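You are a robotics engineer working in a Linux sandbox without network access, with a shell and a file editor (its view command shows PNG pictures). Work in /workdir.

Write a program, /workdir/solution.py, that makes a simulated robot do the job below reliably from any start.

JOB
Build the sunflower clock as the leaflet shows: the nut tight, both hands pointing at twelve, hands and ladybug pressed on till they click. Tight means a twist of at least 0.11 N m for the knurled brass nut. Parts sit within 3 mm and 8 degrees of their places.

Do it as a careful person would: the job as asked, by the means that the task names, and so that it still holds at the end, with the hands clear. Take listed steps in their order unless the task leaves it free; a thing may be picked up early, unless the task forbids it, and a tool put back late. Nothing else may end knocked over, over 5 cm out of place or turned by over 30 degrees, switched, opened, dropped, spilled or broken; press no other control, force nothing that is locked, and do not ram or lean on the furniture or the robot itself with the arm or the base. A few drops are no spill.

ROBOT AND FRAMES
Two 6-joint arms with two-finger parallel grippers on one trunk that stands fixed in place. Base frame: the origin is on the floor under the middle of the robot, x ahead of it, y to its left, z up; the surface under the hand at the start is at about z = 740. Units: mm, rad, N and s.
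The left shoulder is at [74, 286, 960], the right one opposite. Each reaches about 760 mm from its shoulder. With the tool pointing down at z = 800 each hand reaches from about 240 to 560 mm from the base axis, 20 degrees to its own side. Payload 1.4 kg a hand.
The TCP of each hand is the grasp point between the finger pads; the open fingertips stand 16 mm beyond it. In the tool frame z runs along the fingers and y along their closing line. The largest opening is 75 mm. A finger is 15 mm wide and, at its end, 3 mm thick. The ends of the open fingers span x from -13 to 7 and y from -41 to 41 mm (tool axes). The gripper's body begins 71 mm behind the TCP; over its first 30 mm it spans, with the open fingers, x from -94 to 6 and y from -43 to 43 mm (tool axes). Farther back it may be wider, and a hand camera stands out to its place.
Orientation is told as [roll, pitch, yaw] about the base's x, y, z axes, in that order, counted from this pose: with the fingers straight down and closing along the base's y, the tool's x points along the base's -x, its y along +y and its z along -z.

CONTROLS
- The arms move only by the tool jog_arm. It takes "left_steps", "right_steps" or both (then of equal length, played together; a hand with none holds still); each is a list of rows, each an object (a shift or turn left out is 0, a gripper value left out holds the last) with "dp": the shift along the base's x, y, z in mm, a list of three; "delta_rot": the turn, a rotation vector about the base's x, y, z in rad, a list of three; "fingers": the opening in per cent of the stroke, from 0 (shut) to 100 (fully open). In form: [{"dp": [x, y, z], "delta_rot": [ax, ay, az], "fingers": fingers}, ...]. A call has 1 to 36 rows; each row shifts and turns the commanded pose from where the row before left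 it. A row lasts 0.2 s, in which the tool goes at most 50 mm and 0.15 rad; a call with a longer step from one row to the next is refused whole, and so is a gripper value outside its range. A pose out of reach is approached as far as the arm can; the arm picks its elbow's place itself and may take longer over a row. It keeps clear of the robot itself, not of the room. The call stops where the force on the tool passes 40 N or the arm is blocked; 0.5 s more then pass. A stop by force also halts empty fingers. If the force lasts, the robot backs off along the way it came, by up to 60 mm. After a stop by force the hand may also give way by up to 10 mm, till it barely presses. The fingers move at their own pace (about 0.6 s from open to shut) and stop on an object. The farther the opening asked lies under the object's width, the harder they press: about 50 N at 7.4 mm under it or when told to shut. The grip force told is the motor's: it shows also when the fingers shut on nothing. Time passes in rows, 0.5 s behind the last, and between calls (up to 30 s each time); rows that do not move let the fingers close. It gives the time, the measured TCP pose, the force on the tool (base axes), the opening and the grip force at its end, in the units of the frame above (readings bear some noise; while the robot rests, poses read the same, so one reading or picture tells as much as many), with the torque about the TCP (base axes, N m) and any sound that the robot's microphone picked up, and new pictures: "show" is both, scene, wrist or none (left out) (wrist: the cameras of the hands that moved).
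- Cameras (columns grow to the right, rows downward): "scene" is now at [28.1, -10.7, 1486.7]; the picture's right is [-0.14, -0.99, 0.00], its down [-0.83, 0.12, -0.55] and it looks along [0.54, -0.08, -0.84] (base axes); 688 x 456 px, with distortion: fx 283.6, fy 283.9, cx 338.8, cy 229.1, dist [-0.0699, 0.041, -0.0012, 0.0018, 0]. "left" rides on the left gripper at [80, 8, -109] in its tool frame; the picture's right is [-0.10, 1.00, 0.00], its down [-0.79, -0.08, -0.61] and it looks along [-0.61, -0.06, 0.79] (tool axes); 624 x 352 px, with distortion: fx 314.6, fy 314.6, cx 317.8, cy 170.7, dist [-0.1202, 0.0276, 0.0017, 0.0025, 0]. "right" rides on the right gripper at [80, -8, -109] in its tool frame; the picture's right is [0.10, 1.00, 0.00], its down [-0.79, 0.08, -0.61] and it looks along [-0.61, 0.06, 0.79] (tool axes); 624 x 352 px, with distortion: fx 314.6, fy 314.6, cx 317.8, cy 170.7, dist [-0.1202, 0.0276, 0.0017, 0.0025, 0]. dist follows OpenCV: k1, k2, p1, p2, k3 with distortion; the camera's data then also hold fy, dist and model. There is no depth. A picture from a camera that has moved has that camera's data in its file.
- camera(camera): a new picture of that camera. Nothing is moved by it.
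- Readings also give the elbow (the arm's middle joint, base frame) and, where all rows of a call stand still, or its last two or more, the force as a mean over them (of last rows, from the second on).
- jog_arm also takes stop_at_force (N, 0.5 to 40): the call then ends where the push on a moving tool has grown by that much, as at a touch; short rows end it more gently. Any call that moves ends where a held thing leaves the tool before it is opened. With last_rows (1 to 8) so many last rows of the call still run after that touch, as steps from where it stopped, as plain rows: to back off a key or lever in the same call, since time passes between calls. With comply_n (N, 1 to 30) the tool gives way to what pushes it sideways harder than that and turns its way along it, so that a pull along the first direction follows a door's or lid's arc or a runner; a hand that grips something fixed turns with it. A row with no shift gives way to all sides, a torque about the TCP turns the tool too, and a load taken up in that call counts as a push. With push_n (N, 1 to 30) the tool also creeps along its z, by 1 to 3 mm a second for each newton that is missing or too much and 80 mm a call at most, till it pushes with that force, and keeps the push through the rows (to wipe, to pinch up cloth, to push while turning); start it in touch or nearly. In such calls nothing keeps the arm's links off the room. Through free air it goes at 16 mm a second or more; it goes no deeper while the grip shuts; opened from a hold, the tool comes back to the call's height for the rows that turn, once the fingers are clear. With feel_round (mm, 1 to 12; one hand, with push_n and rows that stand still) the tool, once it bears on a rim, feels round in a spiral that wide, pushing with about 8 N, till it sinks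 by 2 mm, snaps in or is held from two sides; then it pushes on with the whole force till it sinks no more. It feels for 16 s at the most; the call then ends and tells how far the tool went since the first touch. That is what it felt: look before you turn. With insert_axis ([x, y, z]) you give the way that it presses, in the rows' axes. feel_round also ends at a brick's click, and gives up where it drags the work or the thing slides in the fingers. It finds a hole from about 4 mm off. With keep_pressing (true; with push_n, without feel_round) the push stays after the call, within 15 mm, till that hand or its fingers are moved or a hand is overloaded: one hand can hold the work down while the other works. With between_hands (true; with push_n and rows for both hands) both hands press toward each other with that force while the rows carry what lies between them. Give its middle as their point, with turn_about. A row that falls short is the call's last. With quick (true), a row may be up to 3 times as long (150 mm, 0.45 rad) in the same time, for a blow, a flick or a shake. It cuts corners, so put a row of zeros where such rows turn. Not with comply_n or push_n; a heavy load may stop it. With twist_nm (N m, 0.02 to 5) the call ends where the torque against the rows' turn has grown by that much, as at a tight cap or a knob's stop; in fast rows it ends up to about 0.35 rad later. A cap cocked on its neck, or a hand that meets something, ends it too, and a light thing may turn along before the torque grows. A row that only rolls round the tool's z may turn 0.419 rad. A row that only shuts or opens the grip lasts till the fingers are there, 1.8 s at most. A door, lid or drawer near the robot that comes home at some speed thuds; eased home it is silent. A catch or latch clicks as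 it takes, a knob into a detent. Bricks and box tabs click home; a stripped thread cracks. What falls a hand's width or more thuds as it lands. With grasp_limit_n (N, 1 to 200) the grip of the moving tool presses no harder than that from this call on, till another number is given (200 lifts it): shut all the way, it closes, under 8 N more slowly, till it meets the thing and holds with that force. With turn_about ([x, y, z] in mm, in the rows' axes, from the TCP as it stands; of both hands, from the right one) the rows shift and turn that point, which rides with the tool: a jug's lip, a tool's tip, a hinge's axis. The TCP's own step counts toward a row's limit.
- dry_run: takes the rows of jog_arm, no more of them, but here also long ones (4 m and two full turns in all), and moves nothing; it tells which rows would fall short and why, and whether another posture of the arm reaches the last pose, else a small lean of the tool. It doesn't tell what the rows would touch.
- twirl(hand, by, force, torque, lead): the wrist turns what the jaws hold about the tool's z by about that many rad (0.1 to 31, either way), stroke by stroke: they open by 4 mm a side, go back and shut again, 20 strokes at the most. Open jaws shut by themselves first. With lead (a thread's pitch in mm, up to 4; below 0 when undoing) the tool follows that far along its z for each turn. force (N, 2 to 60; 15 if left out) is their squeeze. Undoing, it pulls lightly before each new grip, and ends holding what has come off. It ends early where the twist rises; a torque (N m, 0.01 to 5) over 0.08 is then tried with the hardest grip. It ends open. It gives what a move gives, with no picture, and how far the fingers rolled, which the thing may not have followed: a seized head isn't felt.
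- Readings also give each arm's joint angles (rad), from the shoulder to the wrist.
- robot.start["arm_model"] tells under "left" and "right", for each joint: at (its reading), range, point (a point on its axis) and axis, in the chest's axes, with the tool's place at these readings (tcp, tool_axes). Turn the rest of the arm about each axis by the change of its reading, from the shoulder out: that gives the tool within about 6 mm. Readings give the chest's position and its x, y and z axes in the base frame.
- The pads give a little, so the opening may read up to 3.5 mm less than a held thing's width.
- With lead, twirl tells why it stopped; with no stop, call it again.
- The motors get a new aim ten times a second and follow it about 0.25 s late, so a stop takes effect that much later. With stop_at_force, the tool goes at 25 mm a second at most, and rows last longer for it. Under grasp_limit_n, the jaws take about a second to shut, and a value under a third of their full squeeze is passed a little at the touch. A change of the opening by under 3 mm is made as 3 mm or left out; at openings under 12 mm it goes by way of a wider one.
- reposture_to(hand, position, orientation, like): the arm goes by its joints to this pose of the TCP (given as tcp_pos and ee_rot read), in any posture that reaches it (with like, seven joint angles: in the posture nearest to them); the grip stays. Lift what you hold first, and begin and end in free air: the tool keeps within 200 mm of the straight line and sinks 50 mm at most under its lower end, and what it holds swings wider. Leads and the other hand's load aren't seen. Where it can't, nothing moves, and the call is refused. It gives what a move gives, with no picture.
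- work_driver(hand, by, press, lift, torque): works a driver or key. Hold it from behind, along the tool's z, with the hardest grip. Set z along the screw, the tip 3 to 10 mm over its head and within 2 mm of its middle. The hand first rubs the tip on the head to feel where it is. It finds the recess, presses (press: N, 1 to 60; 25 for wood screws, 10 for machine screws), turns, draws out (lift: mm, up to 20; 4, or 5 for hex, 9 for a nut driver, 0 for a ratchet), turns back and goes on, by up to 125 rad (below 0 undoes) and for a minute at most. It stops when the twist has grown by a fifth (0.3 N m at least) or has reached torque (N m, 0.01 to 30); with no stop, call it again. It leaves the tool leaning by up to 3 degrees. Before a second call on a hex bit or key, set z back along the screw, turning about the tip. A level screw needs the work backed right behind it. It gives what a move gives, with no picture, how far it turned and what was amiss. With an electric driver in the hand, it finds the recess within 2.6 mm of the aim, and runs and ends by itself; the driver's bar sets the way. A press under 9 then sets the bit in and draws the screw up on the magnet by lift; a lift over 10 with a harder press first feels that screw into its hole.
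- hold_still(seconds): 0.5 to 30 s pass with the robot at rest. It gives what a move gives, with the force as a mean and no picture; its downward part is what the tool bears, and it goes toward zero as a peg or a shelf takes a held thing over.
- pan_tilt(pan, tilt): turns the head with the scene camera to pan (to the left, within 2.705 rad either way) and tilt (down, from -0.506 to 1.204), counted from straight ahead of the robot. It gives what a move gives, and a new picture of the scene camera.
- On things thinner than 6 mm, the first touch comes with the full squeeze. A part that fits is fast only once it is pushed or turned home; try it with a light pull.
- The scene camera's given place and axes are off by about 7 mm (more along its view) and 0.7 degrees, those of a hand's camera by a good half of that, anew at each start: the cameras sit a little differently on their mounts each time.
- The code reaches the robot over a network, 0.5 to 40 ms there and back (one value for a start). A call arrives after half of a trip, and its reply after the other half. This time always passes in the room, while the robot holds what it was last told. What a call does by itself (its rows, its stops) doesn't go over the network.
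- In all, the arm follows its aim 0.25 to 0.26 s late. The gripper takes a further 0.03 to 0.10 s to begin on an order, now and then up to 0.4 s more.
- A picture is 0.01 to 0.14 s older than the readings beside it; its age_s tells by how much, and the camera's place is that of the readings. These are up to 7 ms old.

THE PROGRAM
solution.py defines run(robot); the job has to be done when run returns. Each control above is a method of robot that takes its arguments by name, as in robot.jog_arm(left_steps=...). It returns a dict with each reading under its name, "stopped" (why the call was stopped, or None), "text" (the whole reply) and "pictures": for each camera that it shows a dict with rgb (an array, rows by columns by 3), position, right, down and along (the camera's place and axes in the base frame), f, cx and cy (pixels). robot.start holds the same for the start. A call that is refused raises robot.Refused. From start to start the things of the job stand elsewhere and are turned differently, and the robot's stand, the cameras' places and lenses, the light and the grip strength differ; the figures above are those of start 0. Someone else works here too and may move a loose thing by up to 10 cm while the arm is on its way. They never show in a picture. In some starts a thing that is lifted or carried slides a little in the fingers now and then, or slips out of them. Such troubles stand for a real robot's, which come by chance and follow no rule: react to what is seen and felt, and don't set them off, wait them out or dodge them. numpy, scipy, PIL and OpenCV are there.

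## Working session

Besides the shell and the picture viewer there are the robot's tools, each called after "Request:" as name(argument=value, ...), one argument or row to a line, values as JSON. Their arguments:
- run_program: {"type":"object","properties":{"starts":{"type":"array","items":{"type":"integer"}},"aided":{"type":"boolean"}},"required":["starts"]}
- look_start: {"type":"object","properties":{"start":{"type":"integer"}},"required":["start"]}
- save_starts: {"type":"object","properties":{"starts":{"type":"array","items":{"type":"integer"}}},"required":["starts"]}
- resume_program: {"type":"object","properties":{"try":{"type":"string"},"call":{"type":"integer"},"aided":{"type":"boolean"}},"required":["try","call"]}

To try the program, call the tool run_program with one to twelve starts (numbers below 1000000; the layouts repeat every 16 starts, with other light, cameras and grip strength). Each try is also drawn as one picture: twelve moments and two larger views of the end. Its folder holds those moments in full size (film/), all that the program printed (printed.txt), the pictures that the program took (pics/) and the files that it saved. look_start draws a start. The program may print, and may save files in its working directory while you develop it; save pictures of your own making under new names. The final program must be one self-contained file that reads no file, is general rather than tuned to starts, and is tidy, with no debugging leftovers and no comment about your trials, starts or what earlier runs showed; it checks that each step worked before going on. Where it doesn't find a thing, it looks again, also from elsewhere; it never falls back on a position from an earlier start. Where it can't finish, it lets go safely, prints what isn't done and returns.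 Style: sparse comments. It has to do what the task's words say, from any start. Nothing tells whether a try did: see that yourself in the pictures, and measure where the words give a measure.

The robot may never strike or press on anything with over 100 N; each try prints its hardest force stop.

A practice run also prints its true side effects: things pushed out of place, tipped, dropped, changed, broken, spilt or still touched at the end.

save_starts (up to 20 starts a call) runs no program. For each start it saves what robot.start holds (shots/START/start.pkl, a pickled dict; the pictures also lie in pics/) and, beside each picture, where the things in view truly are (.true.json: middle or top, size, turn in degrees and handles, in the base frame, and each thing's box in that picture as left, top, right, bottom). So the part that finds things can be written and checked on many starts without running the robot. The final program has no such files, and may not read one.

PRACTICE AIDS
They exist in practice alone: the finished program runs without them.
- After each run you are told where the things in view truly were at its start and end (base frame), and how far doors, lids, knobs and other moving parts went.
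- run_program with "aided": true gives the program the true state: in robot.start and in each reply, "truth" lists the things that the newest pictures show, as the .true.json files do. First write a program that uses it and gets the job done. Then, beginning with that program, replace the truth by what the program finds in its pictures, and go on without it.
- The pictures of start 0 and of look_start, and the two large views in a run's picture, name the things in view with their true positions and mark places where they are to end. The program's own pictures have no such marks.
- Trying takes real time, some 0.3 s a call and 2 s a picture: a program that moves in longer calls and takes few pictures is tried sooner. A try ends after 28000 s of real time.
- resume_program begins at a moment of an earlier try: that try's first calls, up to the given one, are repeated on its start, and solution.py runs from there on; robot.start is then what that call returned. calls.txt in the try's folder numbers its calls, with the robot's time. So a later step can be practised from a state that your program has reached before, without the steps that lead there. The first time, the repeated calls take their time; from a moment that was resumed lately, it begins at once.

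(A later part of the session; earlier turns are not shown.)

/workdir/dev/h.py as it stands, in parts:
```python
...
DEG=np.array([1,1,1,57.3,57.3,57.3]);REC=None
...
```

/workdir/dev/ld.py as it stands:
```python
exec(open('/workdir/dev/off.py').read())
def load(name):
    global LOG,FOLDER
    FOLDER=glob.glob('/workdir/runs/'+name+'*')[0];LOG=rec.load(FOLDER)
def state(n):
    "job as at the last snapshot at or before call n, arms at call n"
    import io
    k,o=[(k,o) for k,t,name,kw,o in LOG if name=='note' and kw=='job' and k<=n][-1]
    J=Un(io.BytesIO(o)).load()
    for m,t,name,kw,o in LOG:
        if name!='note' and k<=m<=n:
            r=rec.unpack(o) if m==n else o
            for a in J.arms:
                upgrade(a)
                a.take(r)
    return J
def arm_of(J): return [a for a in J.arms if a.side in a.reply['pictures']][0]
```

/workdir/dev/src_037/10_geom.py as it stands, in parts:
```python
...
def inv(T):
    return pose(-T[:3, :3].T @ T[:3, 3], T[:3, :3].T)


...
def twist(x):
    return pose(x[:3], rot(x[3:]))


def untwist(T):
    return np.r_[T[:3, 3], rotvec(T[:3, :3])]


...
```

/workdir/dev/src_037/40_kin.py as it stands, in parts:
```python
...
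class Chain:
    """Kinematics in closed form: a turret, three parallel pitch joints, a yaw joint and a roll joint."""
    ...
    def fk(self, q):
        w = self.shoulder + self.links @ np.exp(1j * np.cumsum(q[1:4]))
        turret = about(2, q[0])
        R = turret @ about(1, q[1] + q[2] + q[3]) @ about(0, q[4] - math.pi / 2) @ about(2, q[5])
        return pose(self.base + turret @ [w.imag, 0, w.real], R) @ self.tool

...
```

```bash
cd /workdir && cat src/70_hands.py
```

```text
# ---------------------------------------------------------------- handling parts

class Hands(Planner):
    """The part in hand is held, and H is its pose in the tool's frame."""

    def opening(self, arm, U, width, things):
        """The widest opening that keeps the fingers well clear at the pose U."""
        rooms = {w: min(4, gap(apply(U, arm.points(w)), things)) for w in np.minimum(75, width + np.array([16, 12, 8]))}
        return float(max(rooms, key=rooms.get))

    def close_in(self, arm, U):
        for _ in range(2):
            arm.line(U, step=10)
            miss = (arm.T - U)[:3, 3]
            if abs(miss[2]) < 1.5 and norm(miss) < 3:
                return
        if norm(miss) > 4.5:
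            raise Trouble("the fingers don't get down to their place")

    def take(self, thing, way):
        """Grips the thing; gives False if it lies otherwise than planned."""
        arm, pitch, yaw = way
        G, width, planned = hold(thing.kind, pitch, yaw), HOLDS[thing.kind][yaw][2], thing.T
        lookout = self.vantage(arm, thing.middle, [0]) if pitch < -0.6 else None
        self.travel(arm, stand_off(planned @ G) if lookout is None else lookout, min(75, width + 16), show=True)
        self.rescan(arm.view(), thing)
        moved = untwist(inv(planned @ G) @ thing.T @ G)
        if norm(moved[:3]) > 22 or norm(moved[3:]) > 0.3 or not self.takes(thing, thing.T, [way]):
            return False
        opening = self.opening(arm, thing.T @ G, width, self.obstacles(thing))
        if lookout is not None:
            self.travel(arm, raised(stand_off(thing.T @ G, 22), 25))
        arm.line(stand_off(thing.T @ G, 22), step=25 if lookout is None else 8, opening=opening, show=True)
        found = self.pin_down(arm.view(), thing, thing.T)
        if found.good(0.35, 10):
            thing.T = found.T
        elif found.total >= 10:
            self.lose(thing, "the %s isn't under the fingers")
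        self.close_in(arm, thing.T @ G)
        H = inv(arm.T) @ thing.T
        log("   miss", untwist(G @ H) * DEG)  #D
        H[1, 3] -= (H @ G)[1, 3]
        arm.grip(0, show=True)
        if abs(arm.width - width + 1) > 3.5:
            self.lose(thing, "the fingers missed the %s")
        self.loose.remove(thing)
        self.held, self.H, self.way, thing.racked = thing, H, way, False
        found = self.in_hand(arm, arm.view(), (6, 4, 3, 2, 2), [2, 1, 0.3, 0.015, 0.015, 0.08])
        if found.good(0.35, 12):
            self.H = inv(arm.T) @ found.T
        return True

    def in_hand(self, arm, view, reaches, sigma, shape=None, tipped=0.0):
        """Fits the held part; sigma is about the pinch, with y along the closing line."""
        x, z, _ = HOLDS[self.held.kind][self.way[2]]
        pinch = flat(x, 0, z + 3, self.way[2])
        T = arm.T @ self.H @ pinch @ pose(R=about(1, tipped)) @ inv(pinch)
        return self.pin_down(view, self.held, T, (0,), reaches, sigma, pinch, shape)

    def has_slipped(self, arm):
        return arm.width < HOLDS[self.held.kind][self.way[2]][2] - 6

    def let_go(self, arm, lift=40):
        """Opens, rises and looks."""
        width = HOLDS[self.held.kind][self.way[2]][2] if self.held else arm.width
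        near = [(s, T) for s, T in self.obstacles() if gap(apply(arm.T, arm.points(width + 3)), [(s, T)]) > 0.5]
        self.held = None
        arm.grip(self.opening(arm, arm.T, width, near))
        arm.line(raised(arm.T, lift), show=True)

    def put_down(self, arm, T):
        thing = self.held
        self.travel(arm, raised(T, 22) @ inv(self.H), show=True)
        self.check_grip(arm, arm.view())
        path = arm.straight(arm.T, T @ inv(self.H), 8)
        self.touch(arm, path + path[-1:], 1.5)
        thing.T = levelled(arm.T @ self.H, T[2, 3])
        self.loose.append(thing)
        self.let_go(arm)
        self.rescan(arm.view(), thing)

    def touch(self, arm, path, push, **options):
        """Follows a path that may end in contact, with a push at its end."""
        why = arm.follow(path, free=False, push=np.r_[np.zeros(len(path)), push / 2, push][2:], **options)
        if why:
            raise Trouble("the %s arm was stopped: %s" % (arm.side, why))

    def check_grip(self, arm, view):
        """Takes note if the part has slid in the fingers."""
        if self.has_slipped(arm):
            raise Trouble("the %s has slipped out" % self.held.kind)
        T, P = arm.T @ self.H, self.held.shape.points
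        P, shape = P[view.within(view.project(apply(T, P)))], NUT_TOP if self.held.kind == "nut" else None
        large = self.held.kind in BRINKS
        found = self.in_hand(arm, view, (6, 4, 3, 2, 2), [1.5 + large, 0.7, 1 + 1.5 * large, 0.015, 0.03, 0.06], shape)
        if not found.good(0.85, 15):
            wide = [self.in_hand(arm, view, (16, 12, 8, 5, 3, 2, 2), [5, 0.7, 4, 0.015, 0.15, 0.15], shape)]
            wide += [self.in_hand(arm, view, (8, 5, 3, 2, 2), [1.5, 0.7, 1, 0.015, 0.1, 0.06], shape, a) for a in (0.2, -0.2)]
            found = max([found] + wide, key=lambda f: f.share + 0.15 * (f is found))
        shift = np.linalg.norm(view.project(apply(found.T, P)) - view.project(apply(T, P)), axis=1).mean()
        if found.good(0.5, 15) and shift > 1.5 or large and found.good(0.6, 25):
            shift > 1.5 and log("   SLID %.1f px" % shift)  #D
            self.H = inv(arm.T) @ found.T

    def regard(self, arm, far=False, others=()):
        """Brings the clock and the part in hand up to date with the newest picture."""
        view = arm.view()
        mine = [(self.held.shape, arm.T @ self.H)] if self.held else others
        clock = self.clock_in(view, [4, 4, 3, 0.015, 0.015, 0.02 + 0.03 * far], (16, 12) * far + (8, 5, 3, 2, 2), mine)
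        if clock is None:
            raise Trouble("the clock isn't where it was")
        self.clock = clock
        if self.held:
            self.check_grip(arm, view)
        return view

    def off(self, arm, seat):
        """The held part's pose as seen from the seat."""
        return inv(self.clock @ seat) @ arm.T @ self.H

    def hover(self, arm, seat, h):
        arm.line(raised(self.clock @ seat, h) @ inv(self.H), show=True)
        self.regard(arm)
        log("  hover", untwist(self.off(arm, seat)) * DEG)  #D

    def approach(self, arm, seat):
        """Brings the held part over its seat; gives the height above the seat of the first ledge to aim for."""
        kind = self.held.kind
        top, first = LEDGES[kind][0] - seat[2, 3], TIGHTEST.get(kind, LEDGES[kind][0]) - seat[2, 3]
        for _ in range(3):
            self.travel(arm, raised(self.clock @ seat, top + 22) @ inv(self.H), show=True)
            self.regard(arm, far=True)
            log("  over", untwist(self.off(arm, seat)) * DEG)  #D
            if norm(self.off(arm, seat)[:2, 3]) < 12:
                break
        if arm.slack(self.clock @ seat @ inv(self.H)) <= 0 or lean(self.H @ hold(kind, *self.way[1:])) > 0.35:
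            raise Trouble("the %s can't be brought to its seat as it is held" % kind)
        self.hover(arm, seat, top + 7)
        if first < top:
            self.hover(arm, seat, first + 5)
        return first

    def sink(self, arm, seat, level, push=0.0):
        """Lowers the part straight toward a height above its seat; gives the height that it gets to."""
        path = arm.straight(arm.T, raised(arm.T, min(-0.5, level - self.off(arm, seat)[2, 3])), 5)
        self.touch(arm, path + path[-1:] * bool(push), push)
        return self.off(arm, seat)[2, 3]

    def descend(self, arm, seat, aim, ledges, floor):
        """Lowers the part gently past the ledges; gives the one that it comes to stand on and where, or None."""
        within = 0.45 if self.held.kind in SNAPS else 0.7
        for _ in range(3):
            if self.off(arm, seat)[2, 3] < ledges[0] + 3:
                arm.follow([arm.joints - np.eye(6)[1] * 0.01])
            turn = arm.aim_at(self.H, self.clock @ seat @ flat(*aim, ledges[0]), within)
            self.touch(arm, [arm.joints + np.eye(6)[1] * (turn + 0.004)], 0)
            log("  aimed", aim, untwist(self.off(arm, seat)) * DEG)  #D
            if norm(self.off(arm, seat)[:2, 3] - aim) < 1.6 or self.off(arm, seat)[2, 3] < ledges[0] - 2.8:
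                break
        for ledge in ledges:
            height = self.sink(arm, seat, ledge - 3.5)
            stood = self.off(arm, seat)[:3, 3]
            if height > ledge - 2.5 and self.sink(arm, seat, ledge - 1, 3.0) > ledge - 3.3:
                return ledge, stood
        height = self.sink(arm, seat, floor, 2.5)
        ledge = min(ledges + [floor + (self.held.kind in SNAPS)], key=lambda z: abs(z - height))
        return (ledge if ledge in ledges else None), stood

    def insert(self, arm, seat, floor=0.0):
        """Lowers the held part into its seat; where it comes to stand on a ledge, tries again close by."""
        kind = self.held.kind
        first, ledges = self.approach(arm, seat), [z - seat[2, 3] for z in LEDGES[kind]]
        spots = np.array(list(itertools.product(np.arange(-3, 3.1, 0.25), repeat=2)))
        close = np.linalg.norm(spots[:, None] - spots, axis=2) < 0.75
        sight = unit(inv(self.clock @ seat)[:2, :3] @ (arm.T @ arm.mount)[:3, 2])
        chance = np.exp(-0.5 * (spots @ sight) ** 2 - (spots @ [-sight[1], sight[0]]) ** 2)
        for _ in range(20):
            arm.heard = ""
            ledge, stood = self.descend(arm, seat, spots[(close @ chance).argmax()], [z for z in ledges if z <= first], floor)
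            log("  landed", ledge, stood, untwist(self.off(arm, seat)) * DEG, arm.reply[arm.side + "_contact_force"], arm.heard)  #D
            if kind == "dial" and ledge in (None, ledges[-1]):
                if self.turn_in(arm, seat):
                    return
            elif ledge is None and (self.press_home(arm) if kind in SNAPS else kind == "nut" or self.bed_in(arm, seat)):
                return
            elif ledge is not None:
                first = min(ledges, key=lambda z: abs(z - stood[2]))
                T = arm.T @ self.H
                ray = (T - arm.T @ arm.mount)[:3, 3]
                self.H = inv(arm.T) @ pose(ray * np.clip(0.7 * (first - stood[2]), -2.5, 2.5) / ray[2]) @ T
            chance *= np.where(np.linalg.norm(spots - stood[:2], axis=1) < 0.75, 0.25, 1)
            arm.bear(arm.T, 0, rows=1)
            self.hover(arm, seat, first + 6)
        raise Trouble("the %s doesn't go into its seat" % kind)

    def bed_in(self, arm, seat):
        """Presses the part down lightly, and sees that it has gone down and not merely tipped in the fingers."""
        if self.held.kind in BRINKS and self.off(arm, seat)[2, 3] > 2.2:
            return False
        self.sink(arm, seat, 0, 4.0)
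        arm.bear(arm.T, 0, rows=1, show=True)
        before = self.H
        self.check_grip(arm, arm.view())
        log("  bedded", untwist(self.off(arm, seat)) * DEG)  #D
        return self.off(arm, seat)[2, 3] < 4.5 and lean(inv(before) @ self.H) < 0.17

    def turn_in(self, arm, seat):
        """Turns the dial to and fro till its pin drops in."""
        for swing in (0, 0.05, 0.11, 0.2):
            turns = np.r_[np.arange(0, swing, 0.015), np.arange(swing, -swing, -0.015), np.arange(-swing, 0, 0.03), 0]
            path = [arm.chain.ik(self.clock @ seat @ flat(0, 0, 0, a) @ inv(self.H)) for a in turns]
            if swing:
                arm.follow(path, free=False, push=2.5)
                log("  turned", untwist(self.off(arm, seat)) * DEG)  #D
            if self.off(arm, seat)[2, 3] < 2.5:
                self.sink(arm, seat, 0, 4.0)
                arm.bear(arm.T, 0, rows=1)
                self.built = [(s, seat_of(s, T) if s in (SHAPES["orange petal"], SHAPES["yellow petal"]) else T) for s, T in self.built]
                return True
        return False

    def press_home(self, arm):
        """Presses till the part clicks."""
        T = arm.T
        for force in (12, 17, 23, 30):
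            if not arm.heard:
                arm.bear(T, force)
                log("  press", force, arm.reply[arm.side + "_contact_force"], arm.heard, (arm.T - T)[:3, 3])  #D
        clicked = bool(arm.heard)
        arm.bear(raised(T, -1.0 * clicked), 0)
        return clicked

    def settled(self, view, kind, seat, others):
        """The best fit of a part about its seat, with its pose on the clock, and whether it sits there."""
        shape, sigma, reaches = SHAPES[kind], [1, 1, 0.7, 0.02, 0.06, 0.06], (6, 4, 3, 2, 2)
        if kind == "nut":
            shape, sigma, reaches = NUT_TOP, [0.7, 0.7, 4, 0.02, 0.02, 0.01], (9,) + reaches
        elif kind in SNAPS:
            sigma = [1, 1, 0.3, 0.02, 0.02, 0.1]
        x = BRINKS.get(kind, 0)
        brink = pose((x, 0, 3.5 * (kind == "nut")))
        starts = [(pose(R=about(1, a)), sigma) for a in ((0.12, 0, 0.26) if x else (0,))]
        if x:
            starts.append((pose((7 - x, 0, 5), about(1, 0.35)) @ pose((x - 7, 0, 0)), [2, 1, 2, 0.04, 0.08, 0.06]))
        fits = [refine(view, [(shape, pose((-x, 0, 0)))], self.clock @ seat @ brink @ T, s, others, reaches) for T, s in starts]
        found = max(fits, key=lambda f: f.share + 0.04 * (f is fits[0]))
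        E = inv(self.clock @ seat @ brink) @ found.T
        log("  settled %s %s %d" % (kind, " ".join("%.2f" % f.share for f in fits), found.total), untwist(E) * DEG)  #D
        sits = norm(E[:2, 3]) < 2.8 and abs(E[2, 3]) < (7 if kind == "nut" else 3) and lean(E) < 0.33
        sits &= kind in SNAPS or abs(heading(E)) < 0.14
        found.T = seat @ brink @ (pose(R=E[:3, :3]) if sits and kind != "nut" else E) @ pose((-x, 0, 0))
        return found, sits

    def seated(self, view, kind, seat):
        """The part's pose on the clock if the picture shows it in its seat (the nut: on its thread), else None."""
        found, sits = self.settled(view, kind, seat, [(s, self.clock @ T) for s, T in self.built])
        return found.T if sits and found.good(0.3 if kind == "movement" else 0.4, 12) else None

    def inspect(self, view):
        """Notes how the petals and leaves droop; the seat of one that has left it counts as open again."""
        for entry in [(s, T) for s, T in self.built if KINDS[s] in BRINKS]:
            rest = [(s, T) for s, T in self.built if T is not entry[1]]
            kind, seat = KINDS[entry[0]], seat_of(*entry)
            found, sits = self.settled(view, kind, seat, [(s, self.clock @ T) for s, T in rest])
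            if sits and found.good(0.6, 20):
                self.built = rest + [(entry[0], found.T)]
            elif found.total > 45 and (found.share < 0.25 or not sits and found.share > 0.8):
                self.built, self.lost = rest, apply(self.clock @ seat, entry[0].middle)
                self.open[kind].append(seat)
                raise Trouble("a %s has left its seat" % kind)

    def tick_off(self, kind, seat, T):
        self.built.append((NUT_TOP if kind == "nut" else SHAPES[kind], seat if kind in ("movement", "dial") else T))
        self.open[kind] = [s for s in self.open[kind] if not np.array_equal(s, seat)]

    def install(self, arm, seat):
        kind = self.held.kind
        self.insert(arm, seat)
        self.lost, self.placed = apply(self.clock @ seat, SHAPES[kind].middle), kind
        self.let_go(arm)
        for _ in range(2):
            view = self.regard(arm, kind == "dial", [(SHAPES[kind], self.clock @ seat)])
            if (T := self.seated(view, kind, seat)) is not None:
                self.tick_off(kind, seat, T)
                return self.inspect(view) if kind in BRINKS else None
            arm.line(raised(arm.T, 30), show=True)
        raise Trouble("the %s isn't in its seat" % kind)

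    def slide(self, way, goal):
        """Slides the clock over the table by its movement."""
        arm, pitch, yaw = way
        G, planned = SEATS["movement"][0] @ hold("movement", pitch, yaw), self.clock
        self.travel(arm, stand_off(planned @ G), 68, show=True)
        self.regard(arm, far=True)
        if norm((self.clock - planned)[:2, 3]) > 15:
            return
        arm.line(stand_off(self.clock @ G, 22), show=True)
        self.regard(arm)
        self.close_in(arm, self.clock @ G)
        arm.grip(0)
        start, H = levelled(self.clock, self.clock[2, 3]), inv(arm.T) @ self.clock
        n = math.ceil(max(norm((goal - start)[:2, 3]) / 8, abs(wrap(heading(goal) - heading(start))) / 0.06))
        arm.follow([arm.chain.ik(T @ inv(H)) for T in between(start, levelled(goal, start[2, 3]), n)], free=False, push=1.5)
        arm.bear(arm.T, 0, rows=1)
        self.clock = levelled(arm.T @ H, start[2, 3])
        self.let_go(arm)
        self.inspect(self.regard(arm, far=True))

    def twist_on(self, arm):
        """The moment with which the nut resists a clockwise turn, friction included."""
        axis = arm.T[:3, 2]
        return float(np.array(arm.reply[arm.side + "_moment"]) @ axis / axis[2])

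    def is_tight(self, arm, idle):
        """Whether several readings agree on a twist well over what the nut needs."""
        readings = [self.twist_on(arm) - idle]
        while len(readings) < 5 and np.mean(readings) > TIGHT:
            arm.jog([{}])
            readings.append(self.twist_on(arm) - idle)
        log("  twist", np.array(readings) * 100, arm.heard)  #D
        return np.mean(readings) > TIGHT + 0.06

    def screw(self, arm, pitch):
        """Runs the nut down its thread stroke by stroke, and tightens it."""
        seat, G = SEATS["nut"][0], hold("nut", pitch, 0)
        low, high = self.stroke(arm, pitch, self.clock)
        idle, careful, run = [0.04], 0, 0.0

        def at(yaw, h=0.0):
            return flat(*(self.clock @ seat)[:3, 3], yaw) @ raised(G, h)

        def path(a, b, step, h=0.0):
            return [arm.chain.ik(at(yaw, h)) for yaw in np.linspace(a, b, max(1, math.ceil(abs(b - a) / step)) + 1)[1:]]

        def now():
            return (low + high) / 2 + wrap(heading(arm.T @ inv(G)) - (low + high) / 2)

        while run < 80:
            back = arm.straight(arm.T, at(now(), 10), 10) + path(now(), high, 0.14, 10) + [arm.chain.ik(at(high, 9))]
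            arm.glide(back, opening=42, show=True)
            self.seated(self.regard(arm), "nut", seat)
            self.close_in(arm, at(high))
            arm.grip(0)
            if abs(arm.width - 24.7) > 3.5:
                break
            while now() - low > 0.25:
                start = now()
                if careful:
                    arm.follow(path(start, start - 0.15, 0.04) + [arm.chain.ik(at(start - 0.15))] * 2, free=False, push=8.0)
                    log("  slow %.2f %.3f" % (run, start - now()), "lead %.3f" % (arm.chain.ik(arm.aim) - arm.q)[5])  #D
                    if self.is_tight(arm, np.median(idle)):
                        arm.bear(at(now()), 0, rows=2)
                        return self.let_go(arm)
                    careful = careful - 1 if self.twist_on(arm) - np.median(idle) < TIGHT else 3
                elif arm.follow(path(start, low, 0.14), free=False, push=4.0, twist_nm=0.14):
                    careful = 3
                    log("  stop %.1f %.2f" % (run + start - now(), self.twist_on(arm)), arm.reply["stopped"][:30] if arm.reply["stopped"] else "")  #D
                else:
                    careful = 3 * (self.twist_on(arm) - np.median(idle) > TIGHT)
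                    idle.append(self.twist_on(arm))
                    log("  stroke %.1f %.2f" % (run + start - now(), self.twist_on(arm)), (inv(at(now())) @ arm.T)[:3, 3])  #D
                run += max(0.1, start - now())
                if run > 80:
                    break
            arm.bear(at(now()), 0, rows=1)
            arm.grip(42)
        self.threaded, self.lost = False, apply(self.clock, seat[:3, 3])
        raise Trouble("the nut doesn't take the thread")
```

```bash
cd /workdir && cat src/80_job.py; cat dev/h.py; cat dev/t49.py
```

```text
# ---------------------------------------------------------------- the job

class Job(Hands):
    def __init__(self, robot):
        super().__init__(robot)
        self.slides, self.inspected = 0, False
        self.way = self.placed = None

    def nearest(self, p):
        return min(self.arms, key=lambda arm: norm((p - arm.chain.base)[:2]) + 100 * (arm is not self.working))

    def ready(self, arm):
        """Whether the arm was calibrated already; it is afterwards."""
        return arm.calibrated or bool(self.calibrate(arm))

    def hard_to_reach(self, kind, seat):
        """Whether the clock should come nearer; once the dial is on, it can't be taken any more."""
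        if kind == "dial":
            seats = [(k, s) for k in self.open for s in self.open[k]]
            return any(max(self.puts(k, s, self.clock, []).values(), default=-9) < -0.2 for k, s in seats)
        return max(self.puts(kind, seat, self.clock, self.obstacles()).values(), default=-9) < -0.5

    def look_over(self):
        """Inspects the petals and leaves from two sides before the dial covers them."""
        arm = self.nearest(self.clock[:3, 3])
        self.ready(arm)
        for side in (1, -1):
            if (T := self.vantage(arm, apply(self.clock, (0, 0, DECK)), (0.8 * side, 0.4 * side, 0))) is not None:
                self.travel(arm, T, 75, show=True)
                self.inspect(self.regard(arm, far=True))
        self.inspected = not any(self.open[kind] for kind in BRINKS)

    def tighten(self):
        puts = self.puts("nut", None, self.clock, [])
        if not puts:
            raise Trouble("the nut is out of reach")
        arm, pitch, _ = max(puts, key=lambda way: puts[way] + 0.2 * (way[0] is self.working))
        if self.ready(arm):
            low, high = self.stroke(arm, pitch, self.clock)
            if arm.parked or norm((arm.T - self.clock)[:2, 3]) > 25:
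                self.travel(arm, flat(*apply(self.clock, (0, 0, 95)), (low + high) / 2) @ hold("nut", pitch, 0), 42, True)
                self.regard(arm, far=True)
            self.screw(arm, pitch)
            self.tick_off("nut", *self.open["nut"] * 2)

    def advance(self, kind):
        """One move toward having a part of this kind in its seat."""
        if kind == "nut" and self.threaded:
            return self.tighten()
        thing, seat, way, T = self.plan(kind)
        log("PLAN", kind, thing.T[:2, 3], way and (way[0].side, way[1], round(way[2], 2)), "seat", seat[:2, 3], "via", None if T is None else T[:2, 3])  #D
        blocked, aside = None if self.takes(thing, thing.T) else thing, None
        movable = self.slides < 4 and not self.open["movement"] and self.open["dial"]
        if movable and (blocked or self.hard_to_reach(kind, seat)) and (better := self.better_place(blocked)):
            carry, goal, hit = better
            log("SLIDE", untwist(inv(self.clock) @ goal) * DEG, [t.kind for t in hit])  #D
            aside = self.aside(hit, [part for U in between(self.clock, goal, 6) for part in self.finished(U)])
            if not hit:
                if self.ready(carry[0]):
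                    self.slides += 1
                    self.slide(carry, goal)
                return
        if kind == "dial" and not self.inspected:
            return self.look_over()
        if blocked and not aside:
            aside = self.clearing(thing)
        if kind in BRINKS and not aside:
            under = [t for t in self.loose if t is not thing and not t.racked
                     and apart(apply(t.T, t.shape.points), [(thing.shape, self.clock @ seat)]).min() < 1]
            aside = self.aside(under, [])
        if aside:
            log("ASIDE", aside[0].kind)  #D
            thing, way, T = aside
        if way is None:
            self.lose(thing, "the %s can't be brought to its seat")
        arm, self.placed = way[0], None
        if self.ready(arm) and self.take(thing, way):
            if T is not None:
                self.put_down(arm, T)
            elif kind == "nut":
                low, high = self.stroke(arm, way[1], self.clock)
                yaw = np.clip(arm.bearing(self.clock[:3, 3]), low + 0.2, high - 0.2) - way[2]
                self.insert(arm, seat @ flat(0, 0, 0, yaw - heading(self.clock)), THREAD_START - seat[2, 3])
                self.threaded = True
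                self.let_go(arm, 20)
            else:
                self.install(arm, seat)

    def withdraw(self):
        """Lifts the working hand out of whatever it is in."""
        arm = self.working
        if self.held and self.has_slipped(arm):
            self.lost, self.held = apply(arm.T @ self.H, self.held.shape.middle), None
        if not arm.parked:
            arm.bear(arm.T, 0, rows=1)
            if not self.held:
                arm.grip(arm.width + 10)
            arm.follow(arm.straight(arm.T, raised(arm.T, max(20, 840 - arm.T[2, 3]))), free=False)

    def lay_aside(self):
        """Puts the held part down on a free spot."""
        thing, arm = self.held, self.working
        poses = (flat(*place, TABLE, yaw) @ pose(-thing.shape.middle * [1, 1, 0]) for place in self.places(thing) for yaw in ANY)
        if thing.kind == "dial" and STAND in self.fixtures:
            poses = itertools.chain(poses, (self.fixtures[STAND] @ flat(0, 0, DIAL_STAND, yaw) for yaw in ANY))
        for T in poses:
            U = T @ inv(self.H)
            if min(arm.slack(V, 75) for V in (U, raised(U, 40))) > 0.02 and gap(apply(U, arm.points(arm.width + 10)), self.obstacles()) > 1:
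                return self.put_down(arm, T)
        raise Trouble("there is no room to put the %s down" % thing.kind)

    def rests(self, view, thing, T):
        """The poses along the line of sight through T at which the thing would lie on something."""
        P, things = apply(T, thing.shape.points[::2]), self.obstacles()
        ray = apply(T, thing.shape.middle) - view.T[:3, 3]
        shifts = [ray / ray[2] * (TABLE + h - P[:, 2].min()) for h in range(75)]
        free = [False] + [gap(P + shift, things) > -0.5 for shift in shifts]
        return [pose(shift) @ T for shift, below, here in zip(shifts, free, free[1:]) if here and not below]

    def pick_out(self, view, kind, site):
        """Looks in a picture for a stray part near the site, wherever it has come to rest."""
        thing, fits = Thing(kind, HERE), []
        for rough in spot(view, [(thing.shape, HERE)], TABLE + 15, around(pose(site), 140), 6, bare=False, least=0.35):
            for T in self.rests(view, thing, rough):
                if self.is_new(Thing(kind, T)):
                    fits.append(self.pin_down(view, thing, T, TURNS.get(kind, (0,)), (14, 10, 7, 5, 3, 2, 2), [6, 6, 2, 0.2, 0.2, 0.3]))
        for found in sorted(fits, key=lambda f: -f.share)[:3]:
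            for T in sorted(self.rests(view, thing, found.T), key=lambda T: norm((T - found.T)[:3, 3]))[:1]:
                if lean(T) < 0.12 and T[2, 3] < TABLE + 6:
                    T = levelled(T, TABLE)
                again = self.pin_down(view, thing, T)
                thing.T = again.T
                if again.good(0.5, 14) and self.is_new(thing):
                    return self.loose.append(thing)

    def check_seats(self, view, kind):
        """Takes note of a missing part that sits in a seat after all."""
        for seat in self.open[kind]:
            T = self.seated(view, kind, seat) if self.missing(kind) else None
            if T is None:
                continue
            if kind == "nut":
                self.threaded = True
            elif kind in SNAPS and self.placed != kind:
                self.loose.append(Thing(kind, raised(self.clock @ T, 2)))
            else:
                self.tick_off(kind, seat, T)

    def hunt(self, kind):
        """Looks for a missing part with the hands' cameras: where it was last, on the clock, then all over."""
        sweep = [np.array([x, y, TABLE]) for y in (-130, 130, -380, 380, -600) for x in (350, 570)]
        for n, site in enumerate([self.lost] * 3 * (self.lost is not None) + [self.clock[:3, 3]] + sweep):
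            site, arm = np.r_[site[:2], TABLE + 15], self.nearest(site)
            self.ready(arm)
            if (T := self.vantage(arm, site, np.roll([0, 1.0, -1.0], n))) is not None:
                self.travel(arm, T, 75, show=True)
                view = arm.view()
                clock = self.clock_in(view, [6, 6, 3, 0.015, 0.015, 0.05], (16, 12, 8, 5, 3, 2, 2))
                if clock is not None:
                    self.clock = clock
                    self.check_seats(view, kind)
                if self.missing(kind):
                    self.pick_out(view, kind, site)
                log("HUNT", kind, site, self.missing(kind))  #D
            if not self.missing(kind):
                return
        raise Trouble("the %s is not to be found" % kind)

    def recover(self, kind):
        self.withdraw()
        self.survey()
        self.inspected = False
        if self.held:
            self.lay_aside()
        elif self.missing(kind) and (self.lost is not None or all(t.kind != kind for t in self.loose)):
            self.hunt(kind)
        self.lost = None

    def work(self):
        moves, troubles, upset = dict.fromkeys(SEATS, 0), dict.fromkeys(SEATS, 0), False
        while kind := next((kind for kind in SEATS if self.open[kind]), None):
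            snapshot(self)  #D
            moves[kind] += 1
            if moves[kind] > 18 + 6 * len(SEATS[kind]):
                raise Trouble("the %s doesn't get done" % kind)
            try:
                if not any(arm.calibrated for arm in self.arms):
                    self.survey()
                    self.calibrate(self.nearest(self.clock[:3, 3]))
                elif upset:
                    self.recover(kind)
                else:
                    self.advance(kind)
                upset = False
            except Trouble as trouble:
                troubles[kind], upset = troubles[kind] + 1, True
                log("TROUBLE", trouble)  #D
                if troubles[kind] > 7 + len(SEATS[kind]):
                    raise

    def stand_down(self):
        """Leaves the hands empty and clear of the work."""
        with contextlib.suppress(Trouble):
            if any(self.open.values()):
                self.withdraw()
            if self.held:
                self.lay_aside()
        for arm in self.arms:
            with contextlib.suppress(Trouble):
                self.park(arm)


def run(robot):
    job = Job(robot)
    try:
        job.work()
    except Trouble as trouble:
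        print("Not done: %s (%s)." % (", ".join(kind for kind in SEATS if job.open[kind]), trouble))
    job.stand_down()


import sys,time,pickle,os;sys.path.insert(0,'/workdir/dev');import rec
np.set_printoptions(precision=1,suppress=True,linewidth=200)
DEG=np.array([1,1,1,57.3,57.3,57.3]);REC=None
def log(*a):
    if REC is not None: print('[%d]'%REC.n,*a,file=REC.txt,flush=True)
    elif os.environ.get('V'): print(*a)
def truth(reply):
    out=[]
    for t in reply.get('truth',[]):
        n=t['name'];c=t['centre'];y=math.radians(t['yaw'])
        k=[k for k in ('back','movement','orange petal','yellow petal','leaf','dial') if k in n][0]
        if k=='back': T=flat(c[0],c[1],740,y+math.pi/2)@flat(48.5,0,0)
        elif k in('movement','dial'): T=flat(c[0],c[1],740+24*(k=='dial'),y+math.pi/2)
        else: T=flat(c[0],c[1],740,y)@flat(-24 if k=='leaf' else -21.5,0,0)
        out.append((k,T))
    return out
NAMED={**SHAPES,'nuttop':NUT_TOP,'stand':STAND,'leaflet':LEAFLET}
class Pk(pickle.Pickler):
    def persistent_id(s,o):
        if isinstance(o,Shape): return ('shape',[k for k,v in NAMED.items() if v is o][0])
        if isinstance(o,rec.Rec): return ('robot',)
        if isinstance(o,type) and o.__name__ in('Job','Hands','Planner','Arm','Chain','Thing'): return ('class',o.__name__)
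        if isinstance(o,dict) and 'pictures' in o: return ('reply',)
class Un(pickle.Unpickler):
    def persistent_load(s,p): return NAMED[p[1]] if p[0]=='shape' else REC if p[0]=='robot' else globals()[p[1]] if p[0]=='class' else None
class Halt(Exception): pass
LIMIT=int(open('/workdir/dev/limit.txt').read()) if os.path.exists('/workdir/dev/limit.txt') else 99999
def snapshot(job):
    if REC is None: return
    if REC.n>LIMIT: raise Halt()
    import io;b=io.BytesIO();Pk(b).dump(job);REC.note('job',b.getvalue())
def upgrade(a):
    if hasattr(a,'centre'):
        a.aim=a.chain.fk(a.chain.ik(a.aim)-a.centre);a.wear=np.ones(6);del a.centre,a.friction
def restore(folder,n):
    import io;return Un(io.BytesIO([o for k,t,name,kw,o in rec.load(folder) if name=='note' and k==n][-1])).load()
if 'run' in globals():
  _run=run
  def run(robot):
    global REC
    REC=rec.Rec(robot);REC.txt=open('log.txt','w');t0=time.time()
    try:
        if os.path.exists('/workdir/dev/resume.txt') and robot.start['t']>0:
            folder,n=open('/workdir/dev/resume.txt').read().split();job=restore(folder,int(n));REC.n=int(n);job.__dict__.setdefault('inspected',False)
            for a in job.arms:
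                a.reply=robot.start
                upgrade(a)
            try: job.work()
            except Trouble as e: print('Not done',e)
            job.stand_down()
        else: _run(REC)
    except Halt: print('halted')
    finally: print('real %.0f s, %d calls'%(time.time()-t0,REC.n))
exec(open('/workdir/dev/rp.py').read())
ALL=pickle.load(open('/workdir/dev/cal16.pkl','rb'))
for k,D in ALL.items():
    ch=Chain.__new__(Chain);ch.__dict__.update(D[0]['chain'])
    print(k,' | '.join(str(untwist(inv(ch.fk(d['j']))@d['C']@inv(d['S']))*DEG) for d in D).replace('  ',' '))
```

```bash
cd /workdir && cat dev/rp.py; cat dev/t48.py; cat dev/t47.py; cat dev/t18.py; python dev/t49.py
```

```text
# replay of a recorded run: replay(name, upto) -> job
exec(open('/workdir/dev/ld.py').read())
class Stub:
    class Refused(Exception): pass
    def __init__(s,L,upto):
        s.L=[(n,name,kw,o) for n,t,name,kw,o in L if name!='note'];s.start=rec.unpack(s.L[0][3]);s.n=0;s.upto=upto;s.off=0;s.last=s.start
    def __getattr__(s,name):
        def call(**kw):
            if s.n>=s.upto or s.n+1>=len(s.L): raise Halt()
            s.n+=1;n,nm,k,o=s.L[s.n]
            if nm!=name or ('show' in kw and kw['show']!=k['show']) or set(kw)!=set(k): print('DIVERGED at',n);raise Halt()
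            s.last=rec.unpack(o);return s.last
        return call
def replay(name,upto=9999):
    global STUB,JOB
    load(name);STUB=Stub(LOG,upto);JOB=Job(STUB)
    try: JOB.work()
    except (Halt,Trouble) as e: pass
    return JOB
def true_clock(tr):
    b=[x for x in tr if 'back' in x['name']]
    return flat(b[0]['centre'][0],b[0]['centre'][1],740,math.radians(b[0]['yaw'])+math.pi/2)@flat(48.5,0,0) if b else None
exec(open('/workdir/dev/rp.py').read())
ALL={}
for k in range(48,64):
    if k==54: continue
    OUT=[]
    ci=Bench.clock_in
    def clock_in(s,view,*a,**kw):
        T=ci(s,view,*a,**kw);arm=s.working
        OUT.append(dict(q=arm.q.copy(),j=arm.joints-arm.offset,S=arm.mount@inv(view.T)@T,C=true_clock(STUB.last['truth']),mount=arm.mount,chain=arm.chain.__dict__));return T
    Bench.clock_in=clock_in;replay('03[89]_start%d'%k);Bench.clock_in=ci
    ALL[k]=OUT
pickle.dump(ALL,open('/workdir/dev/cal16.pkl','wb'))
exec(open('/workdir/dev/rp.py').read())
import io
def snap(n=None): return Un(io.BytesIO([o for k,t,name,kw,o in LOG if name=='note' and (n is None or k==n)][-1])).load()
for k in range(48,64):
    load('03[89]_start%d'%k);J=snap();tr=[o['truth'] for n,t,name,kw,o in LOG if name=='pan_tilt'][-1]
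    th=truth({'truth':tr});E=[];flips=0
    for n,T in th:
        if n=='back': continue
        m=apply(T,SHAPES[n].middle);t=min([t for t in J.loose if t.kind==n],key=lambda t:norm(t.middle-m));E.append((t.middle-m)[:2]);flips+=n in BRINKS and abs(wrap(heading(t.T)-heading(T)))>1.5
    E=np.array(E);C=true_clock([o['truth'] for n,t,name,kw,o in LOG if name!='note' and o.get('truth')][-1])
    print(k,k%16,'missing',[(n,J.missing(n)) for n in SEATS if J.missing(n)],'mean',E.mean(0),'maxdev %.0f'%np.abs(E-E.mean(0)).max(),'flips',flips,'clock',(J.clock-C)[:2,3],'leaflet',LEAFLET in J.fixtures,'wall %.0f'%J.arms[1].wall,[a.side for a in J.arms if a.calibrated],'cal',open(FOLDER+'/log.txt').read().count(' cal '))
exec(open('/workdir/dev/off.py').read())
for k in map(int,sys.argv[1:]):
    st=pickle.load(open('shots/%d/start.pkl'%k,'rb'))
    class R: start=st
    J=Job(R);th=truth({'truth':(lambda j:j if isinstance(j,list) else j['things'])(json.load(open('shots/%d/pics/000_scene.true.json'%k)))})
    J.clock=[T for n,T in th if n=='back'][0];J.loose=[Thing(n,T) for n,T in th if n!='back'];v=View(st['pictures']['scene'])
    J.loose+=[Thing('ladybug',T) for T in spot(v,[(SHAPES['ladybug'],HERE)],TABLE,BENCH,least=.7)]
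    J.loose+=[Thing(n,HERE,True) for n in ON_RACK];J.set_rack((spot(v,[(SHAPES['rack'],HERE)]+[(SHAPES[n],U) for n,U in ON_RACK.items()],TABLE,(190,600,-740,-300))+[flat(340,-560,740)])[0])
    J.ground=np.vstack([apply(T,s.corners)[:,:2] for s,T in J.obstacles()]);line=['%d r=%.0f h=%.0f:'%(k,norm((J.clock[:3,3]-J.arms[0].chain.base)[:2]),heading(J.clock)*57.3)];t0=time.time()
    J.arms[1].wall=max(520,J.ground[:,1].max()+125)
    J.fixtures={STAND:levelled(t.T,740) for t in J.loose if t.kind=='dial'}
    for a in J.arms: a.calibrated=True
    rad=lambda t:min(norm((t.middle-a.chain.base)[:2]) for a in J.arms)
    def use(way,up):
        J.working=way[0]
        for a in J.arms: a.parked=a is not way[0]
        line.append((way[0].side[0].upper() if up else way[0].side[0])+("%.0f"%(-100*way[1]) if way[1] else ''))
    def take(t,way): J.held=t;J.way=way;J.loose.remove(t);t.racked=False;return True
    def put_down(arm,T): use(J.way,0);J.held.T=T;J.loose.append(J.held)
    def install(arm,seat,*a):
        use(J.way,1);kind=J.held.kind
        if kind!='nut': J.built.append((J.held.shape,seat));J.open[kind]=[s for s in J.open[kind] if s is not seat]
    def draw(t,arm,shift): line.append('DRAG(%.0f,%.0f)'%(rad(t),norm(shift)));t.T=pose(shift)@t.T
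    def slide(way,goal): line.append('SLIDE(%.0f,%.0f,%.0f)'%(*(goal-J.clock)[:2,3],wrap(heading(goal)-heading(J.clock))*57.3));J.clock=goal
    J.take,J.put_down,J.install,J.insert,J.slide=take,put_down,install,install,slide;J.let_go=J.travel=J.regard=J.inspect=lambda *a,**k:0
    J.screw=lambda arm,p:line.append('screw(%s %.2f %.1f)'%(arm.side[0],p,np.ptp(J.stroke(arm,p,J.clock))))
    for kind in SEATS:
        line.append('|')
        for it in range(40):
            if not J.open[kind]: break
            try: J.advance(kind)
            except Trouble as e: line.append('-' if 'to be seen' in str(e) else 'FAIL');J.open[kind]=[];break
    print(' '.join(line),'%.0fs'%(time.time()-t0),flush=True)
48 [-1. -0.8 -1.1 -1.5 -2.2 -1.9] | [ 1.3 0.8 -0.9 -2.4 0.3 -2.3] | [-1.8 -1.7 -0.8 -2.8 0.3 -1.8] | [ 1.7 -2.7 -0.7 -0.6 2.7 -2.3]
49 [-0.7 0.8 -1.8 -0.3 -1.3 0.5] | [ 0.1 1.2 -2.7 -1.4 -0.4 0.6] | [-1.3 0.7 -0.8 -1.4 -0.5 0.7] | [ 0.8 -0.1 -1.8 -1.  1.2 0.6]
50 [-1.1 2. -2.1 0.8 -1.8 0.8] | [-0.1 3.4 -4.1 -1.1 -1.6 1. ] | [-2.  1.9 0.6 -1. -1.7 1.3] | [ 1.7 0.8 -1.9 -1.8 0.3 1.3]
51 [ 1.7 1.8 -1.7 -0.7 0.8 2.8] | [ 2.4 -1.7 -0.2 0.1 1.  2.7] | [-1.1 -0.7 -2.1 0.5 0.8 2.7] | [-2.2 -1.9 -0.2 1.  0.4 2.4]
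52 [ 2.3 2.1 -1.2 -0.3 -0.9 2. ] | [ 2.2 0.6 -2.4 -0.8 -0.1 1.7] | [-0.1 -0.5 0.9 -1. -0.2 2.2] | [ 0.5 -1.7 0.7 -0.3 0.9 2. ]
53 [-5.6 0.7 -1.4 2.6 1.3 -2.3] | [-2.9 3.6 -3.1 2.4 -1.7 -2.4] | [-2.  3.3 -1.  2.6 -1.8 -2.2] | [ 3.2 3.5 -0.9 0.2 -3.2 -1.9]
55 [11.8 -0.2 0.4 -6.1 3.  1.6] | [ 13.2 -11.8  8.4 -1.1  7.  0.2] | [ 6.2 -15.2 -0.9 -0.8  6.8  0.7] | [ -5.8 -17.3  8.4  5.6  4.7 -1. ]
56 [ 3.5 0.2 -0.1 -2. -0.4 0. ] | [ 4.4 -2.1 1.4 -1.3 1.7 -0.6] | [ 2.5 -4.  0.2 -1.1 1.7 -0.2] | [-0.7 -5.5 1.6 0.7 2.3 -0.7]
57 [-1.8 -1.8 -1.4 0.7 1.3 -2.2] | [-1. -2.3 -0.9 1.2 0.1 -2.2] | [-2. -2.1 -1.4 1.5 -0. -2.1] | [-1.2 -0.2 -1.  0.8 -1.3 -2.3]
58 [ 2.9 -0.5 -1.1 -0.7 1.3 1. ] | [ 2.4 -3.  0.5 0.5 1.2 0.6] | [ 1.2 -3.5 -0.7 0.6 1.3 0.8] | [-3.1 -3.3 0.8 1.3 0.4 0.6]
59 [ 1.2 -0.6 0. -1.7 1.8 -2.2] | [ 2.6 -4.2 1.9 0.3 2.4 -2.6] | [ 0.9 -3.3 0.3 0.5 2.5 -2.6] | [-2.1 -4.8 0.7 2.1 1.1 -3. ]
60 [11.1 2.1 -1. -2.9 4.2 2.5] | [ 11.2 -10.3  5.  1.4  4.8  1.9] | [ 7.4 -10.  1.  1.7  4.9  2. ] | [ -4.2 -12.3  4.3  4.9  1.3  1.1]
61 [ 4.6 -2.7 0.4 -3.9 1.9 -1.8] | [ 6. -7.6 6.6 -0.8 4. -2.8] | [-0.1 -7.4 -2.1 -0.3 3.8 -2.4] | [-4.2 -9.1 4.2 3.3 2.5 -3.4]
62 [-1.9 -1.1 -2.  2.1 5.1 -2.4] | [-0.2 -2.8 1.4 5.  0.9 -2.5] | [-3.2 -0.2 -0.4 6.  0.6 -2.4] | [-1.2 -1.  2.  3.8 -4.2 -2.7]
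63 [ 1.4 -2.2 0.7 -3.1 -0.2 -2.8] | [ 3.7 -4.5 4.4 -1.9 2.8 -3.5] | [ 1.4 -5.6 1.1 -1.7 2.9 -3.3] | [-1.8 -6.9 2.1 1.4 3.4 -3.9]
```

```bash
cd /workdir && cat > dev/t50.py <<'EOF'
exec(open('/workdir/dev/rp.py').read())
ALL=pickle.load(open('/workdir/dev/cal16.pkl','rb'))
np.set_printoptions(precision=1,suppress=True,linewidth=200)
W=np.array([1.5,1.5,0.8,.004,.004,.004])
for k,D in ALL.items():
    ch=Chain.__new__(Chain);ch.__dict__.update(D[0]['chain'])
    def res(x): return np.concatenate([untwist(inv(d['C'])@ch.fk(d['j']+x[:6])@d['S'])/W for d in D]+[x/0.2])
    x=least_squares(res,np.zeros(6),x_scale=.01).x
    r=res(x)[:-6].reshape(-1,6)*W*DEG
    def res2(x): return np.concatenate([untwist(inv(d['C'])@ch.fk(d['j']+x[:6])@twist(x[6:])@d['S'])/W for d in D]+[x[:6]/0.2,x[6:]/[5,5,5,.02,.02,.02]])
    x2=least_squares(res2,np.zeros(12),x_scale=.01).x
    r2=res2(x2)[:-12].reshape(-1,6)*W*DEG
    print(k,x*1e3,'rms',np.sqrt((r**2).mean(0)),'|',x2[:6]*1e3,x2[6:]*DEG,np.sqrt((r2**2).mean(0)))
EOF
python dev/t50.py
```

```text
48 [-19.1   1.9  -5.6  10.  -49.7 -54.4] rms [1.8 0.2 0.6 0.1 0.2 0.1] | [-19.1   4.    0.3   3.2 -51.6 -54. ] [-1.1 -0.2 -2.   0.2 -0.  -0. ] [1.2 0.4 0.6 0.1 0.1 0.2]
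49 [ -9.8  -7.4   3.9  -3.6 -25.5   1.3] rms [1.2 0.3 0.9 0.1 0.1 0.1] | [ -8.9  -1.4  15.5 -22.1 -25.8   1.9] [-0.8 -0.4 -4.7  0.   0.1  0. ] [0.4 0.3 0.4 0.1 0.1 0.1]
50 [ -4.  -23.9  32.3 -36.5 -19.3  14.6] rms [1.5 0.9 2.  0.1 0.2 0.1] | [ -4.2 -11.2  39.1 -53.5 -21.5  14.2] [-0.4 -0.1 -6.7  0.2 -0.1  0. ] [1.6 1.4 1.1 0.1 0.1 0.1]
51 [ -5.5   5.8 -12.   22.6   3.7  41.6] rms [2.  0.9 0.7 0.2 0.2 0.1] | [-2.8  1.  -5.5 20.4  4.5 43. ] [-1.6 -1.1  0.4 -0.   0.   0.1] [1.8 0.5 0.8 0.2 0.2 0.1]
52 [-11.1  -7.6  12.8  -8.1 -18.1  23.5] rms [1.1 0.6 1.1 0.1 0.1 0.2] | [-11.   -0.5  16.5 -16.2 -20.3  23.2] [-0.7 -0.2 -3.6  0.2 -0.1  0. ] [0.6 0.9 0.7 0.1 0.1 0.2]
53 [ 30.  -17.6  21.8 -32.4  51.5  -9.6] rms [1.1 1.  1.3 0.2 0.2 0.1] | [ 27.6  -6.8  22.4 -39.6  46.8 -11.2] [-0.8  0.6 -4.2  0.3 -0.3 -0. ] [1.  1.3 0.7 0.2 0.1 0.1]
55 [-37.4  73.4 -97.6 144.7 -20.6 -29.4] rms [5.5 3.7 4.7 0.3 0.3 0.2] | [-34.1  42.6 -77.4 147.5 -19.6 -27.2] [-4.4 -2.   7.9 -0.1  0.5  0.1] [5.4 3.4 3.9 0.4 0.4 0.2]
56 [-15.6  13.9 -20.6  35.  -27.8 -21. ] rms [1.5 0.6 0.9 0.1 0.1 0.1] | [-15.5   8.4 -13.6  31.7 -29.2 -20.9] [-0.8 -0.2  0.8  0.1  0.1 -0. ] [1.4 0.5 0.8 0.1 0.1 0.2]
57 [  9.7   2.9 -11.    9.   27.3 -29.2] rms [0.9 0.7 0.3 0.1 0.1 0.1] | [ 10.    1.1  -5.2   5.3  27.8 -28.7] [-1.1 -0.1 -0.4 -0.  -0.  -0. ] [0.6 0.6 0.3 0.  0.1 0.1]
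58 [ -5.4  13.3 -22.4  31.4   7.8   7.4] rms [1.1 0.5 0.7 0.1 0.  0.1] | [ -5.    6.7 -16.1  28.8   8.4   7.6] [-0.7 -0.2  1.2 -0.   0.2  0. ] [1.  0.3 0.5 0.1 0.1 0.1]
59 [ -1.1  30.6 -52.7  62.3   6.7 -46.3] rms [2.9 1.5 1.4 0.1 0.2 0. ] | [ -1.1  14.4 -25.8  46.4   7.2 -45.9] [-3.1  0.   1.1 -0.1  0.5 -0. ] [2.  1.2 1.2 0.2 0.1 0. ]
60 [-12.2  45.5 -67.9 104.6  26.3  20.9] rms [2.7 3.6 2.5 0.2 0.2 0.1] | [ -9.8  27.3 -47.4  96.9  28.7  22.2] [-2.3 -1.1  3.3 -0.2  0.4  0.1] [2.5 3.2 2.3 0.2 0.3 0.1]
61 [-16.3  46.8 -67.8  91.7 -11.3 -60.4] rms [5.1 2.1 3.3 0.2 0.3 0.2] | [-14.3  27.5 -54.8  94.7  -7.9 -58.5] [-2.8 -0.9  5.1 -0.3  0.2  0. ] [5.1 2.1 2.8 0.3 0.3 0.1]
62 [ 37.4  14.1 -23.9  24.5  99.2  -7.8] rms [2.7 1.4 1.  0.2 0.2 0.1] | [ 35.9   7.9 -11.3  18.4  94.7  -9. ] [-2.6  0.2 -0.2  0.3  0.  -0. ] [2.  0.8 1.1 0.1 0.1 0.1]
63 [-18.5  36.2 -56.6  69.  -38.2 -76. ] rms [2.7 1.  1.7 0.2 0.1 0.1] | [-18.1  22.1 -43.2  64.7 -38.4 -75. ] [-1.3 -0.4  3.   0.   0.4 -0. ] [2.6 0.7 1.4 0.2 0.1 0.1]
```

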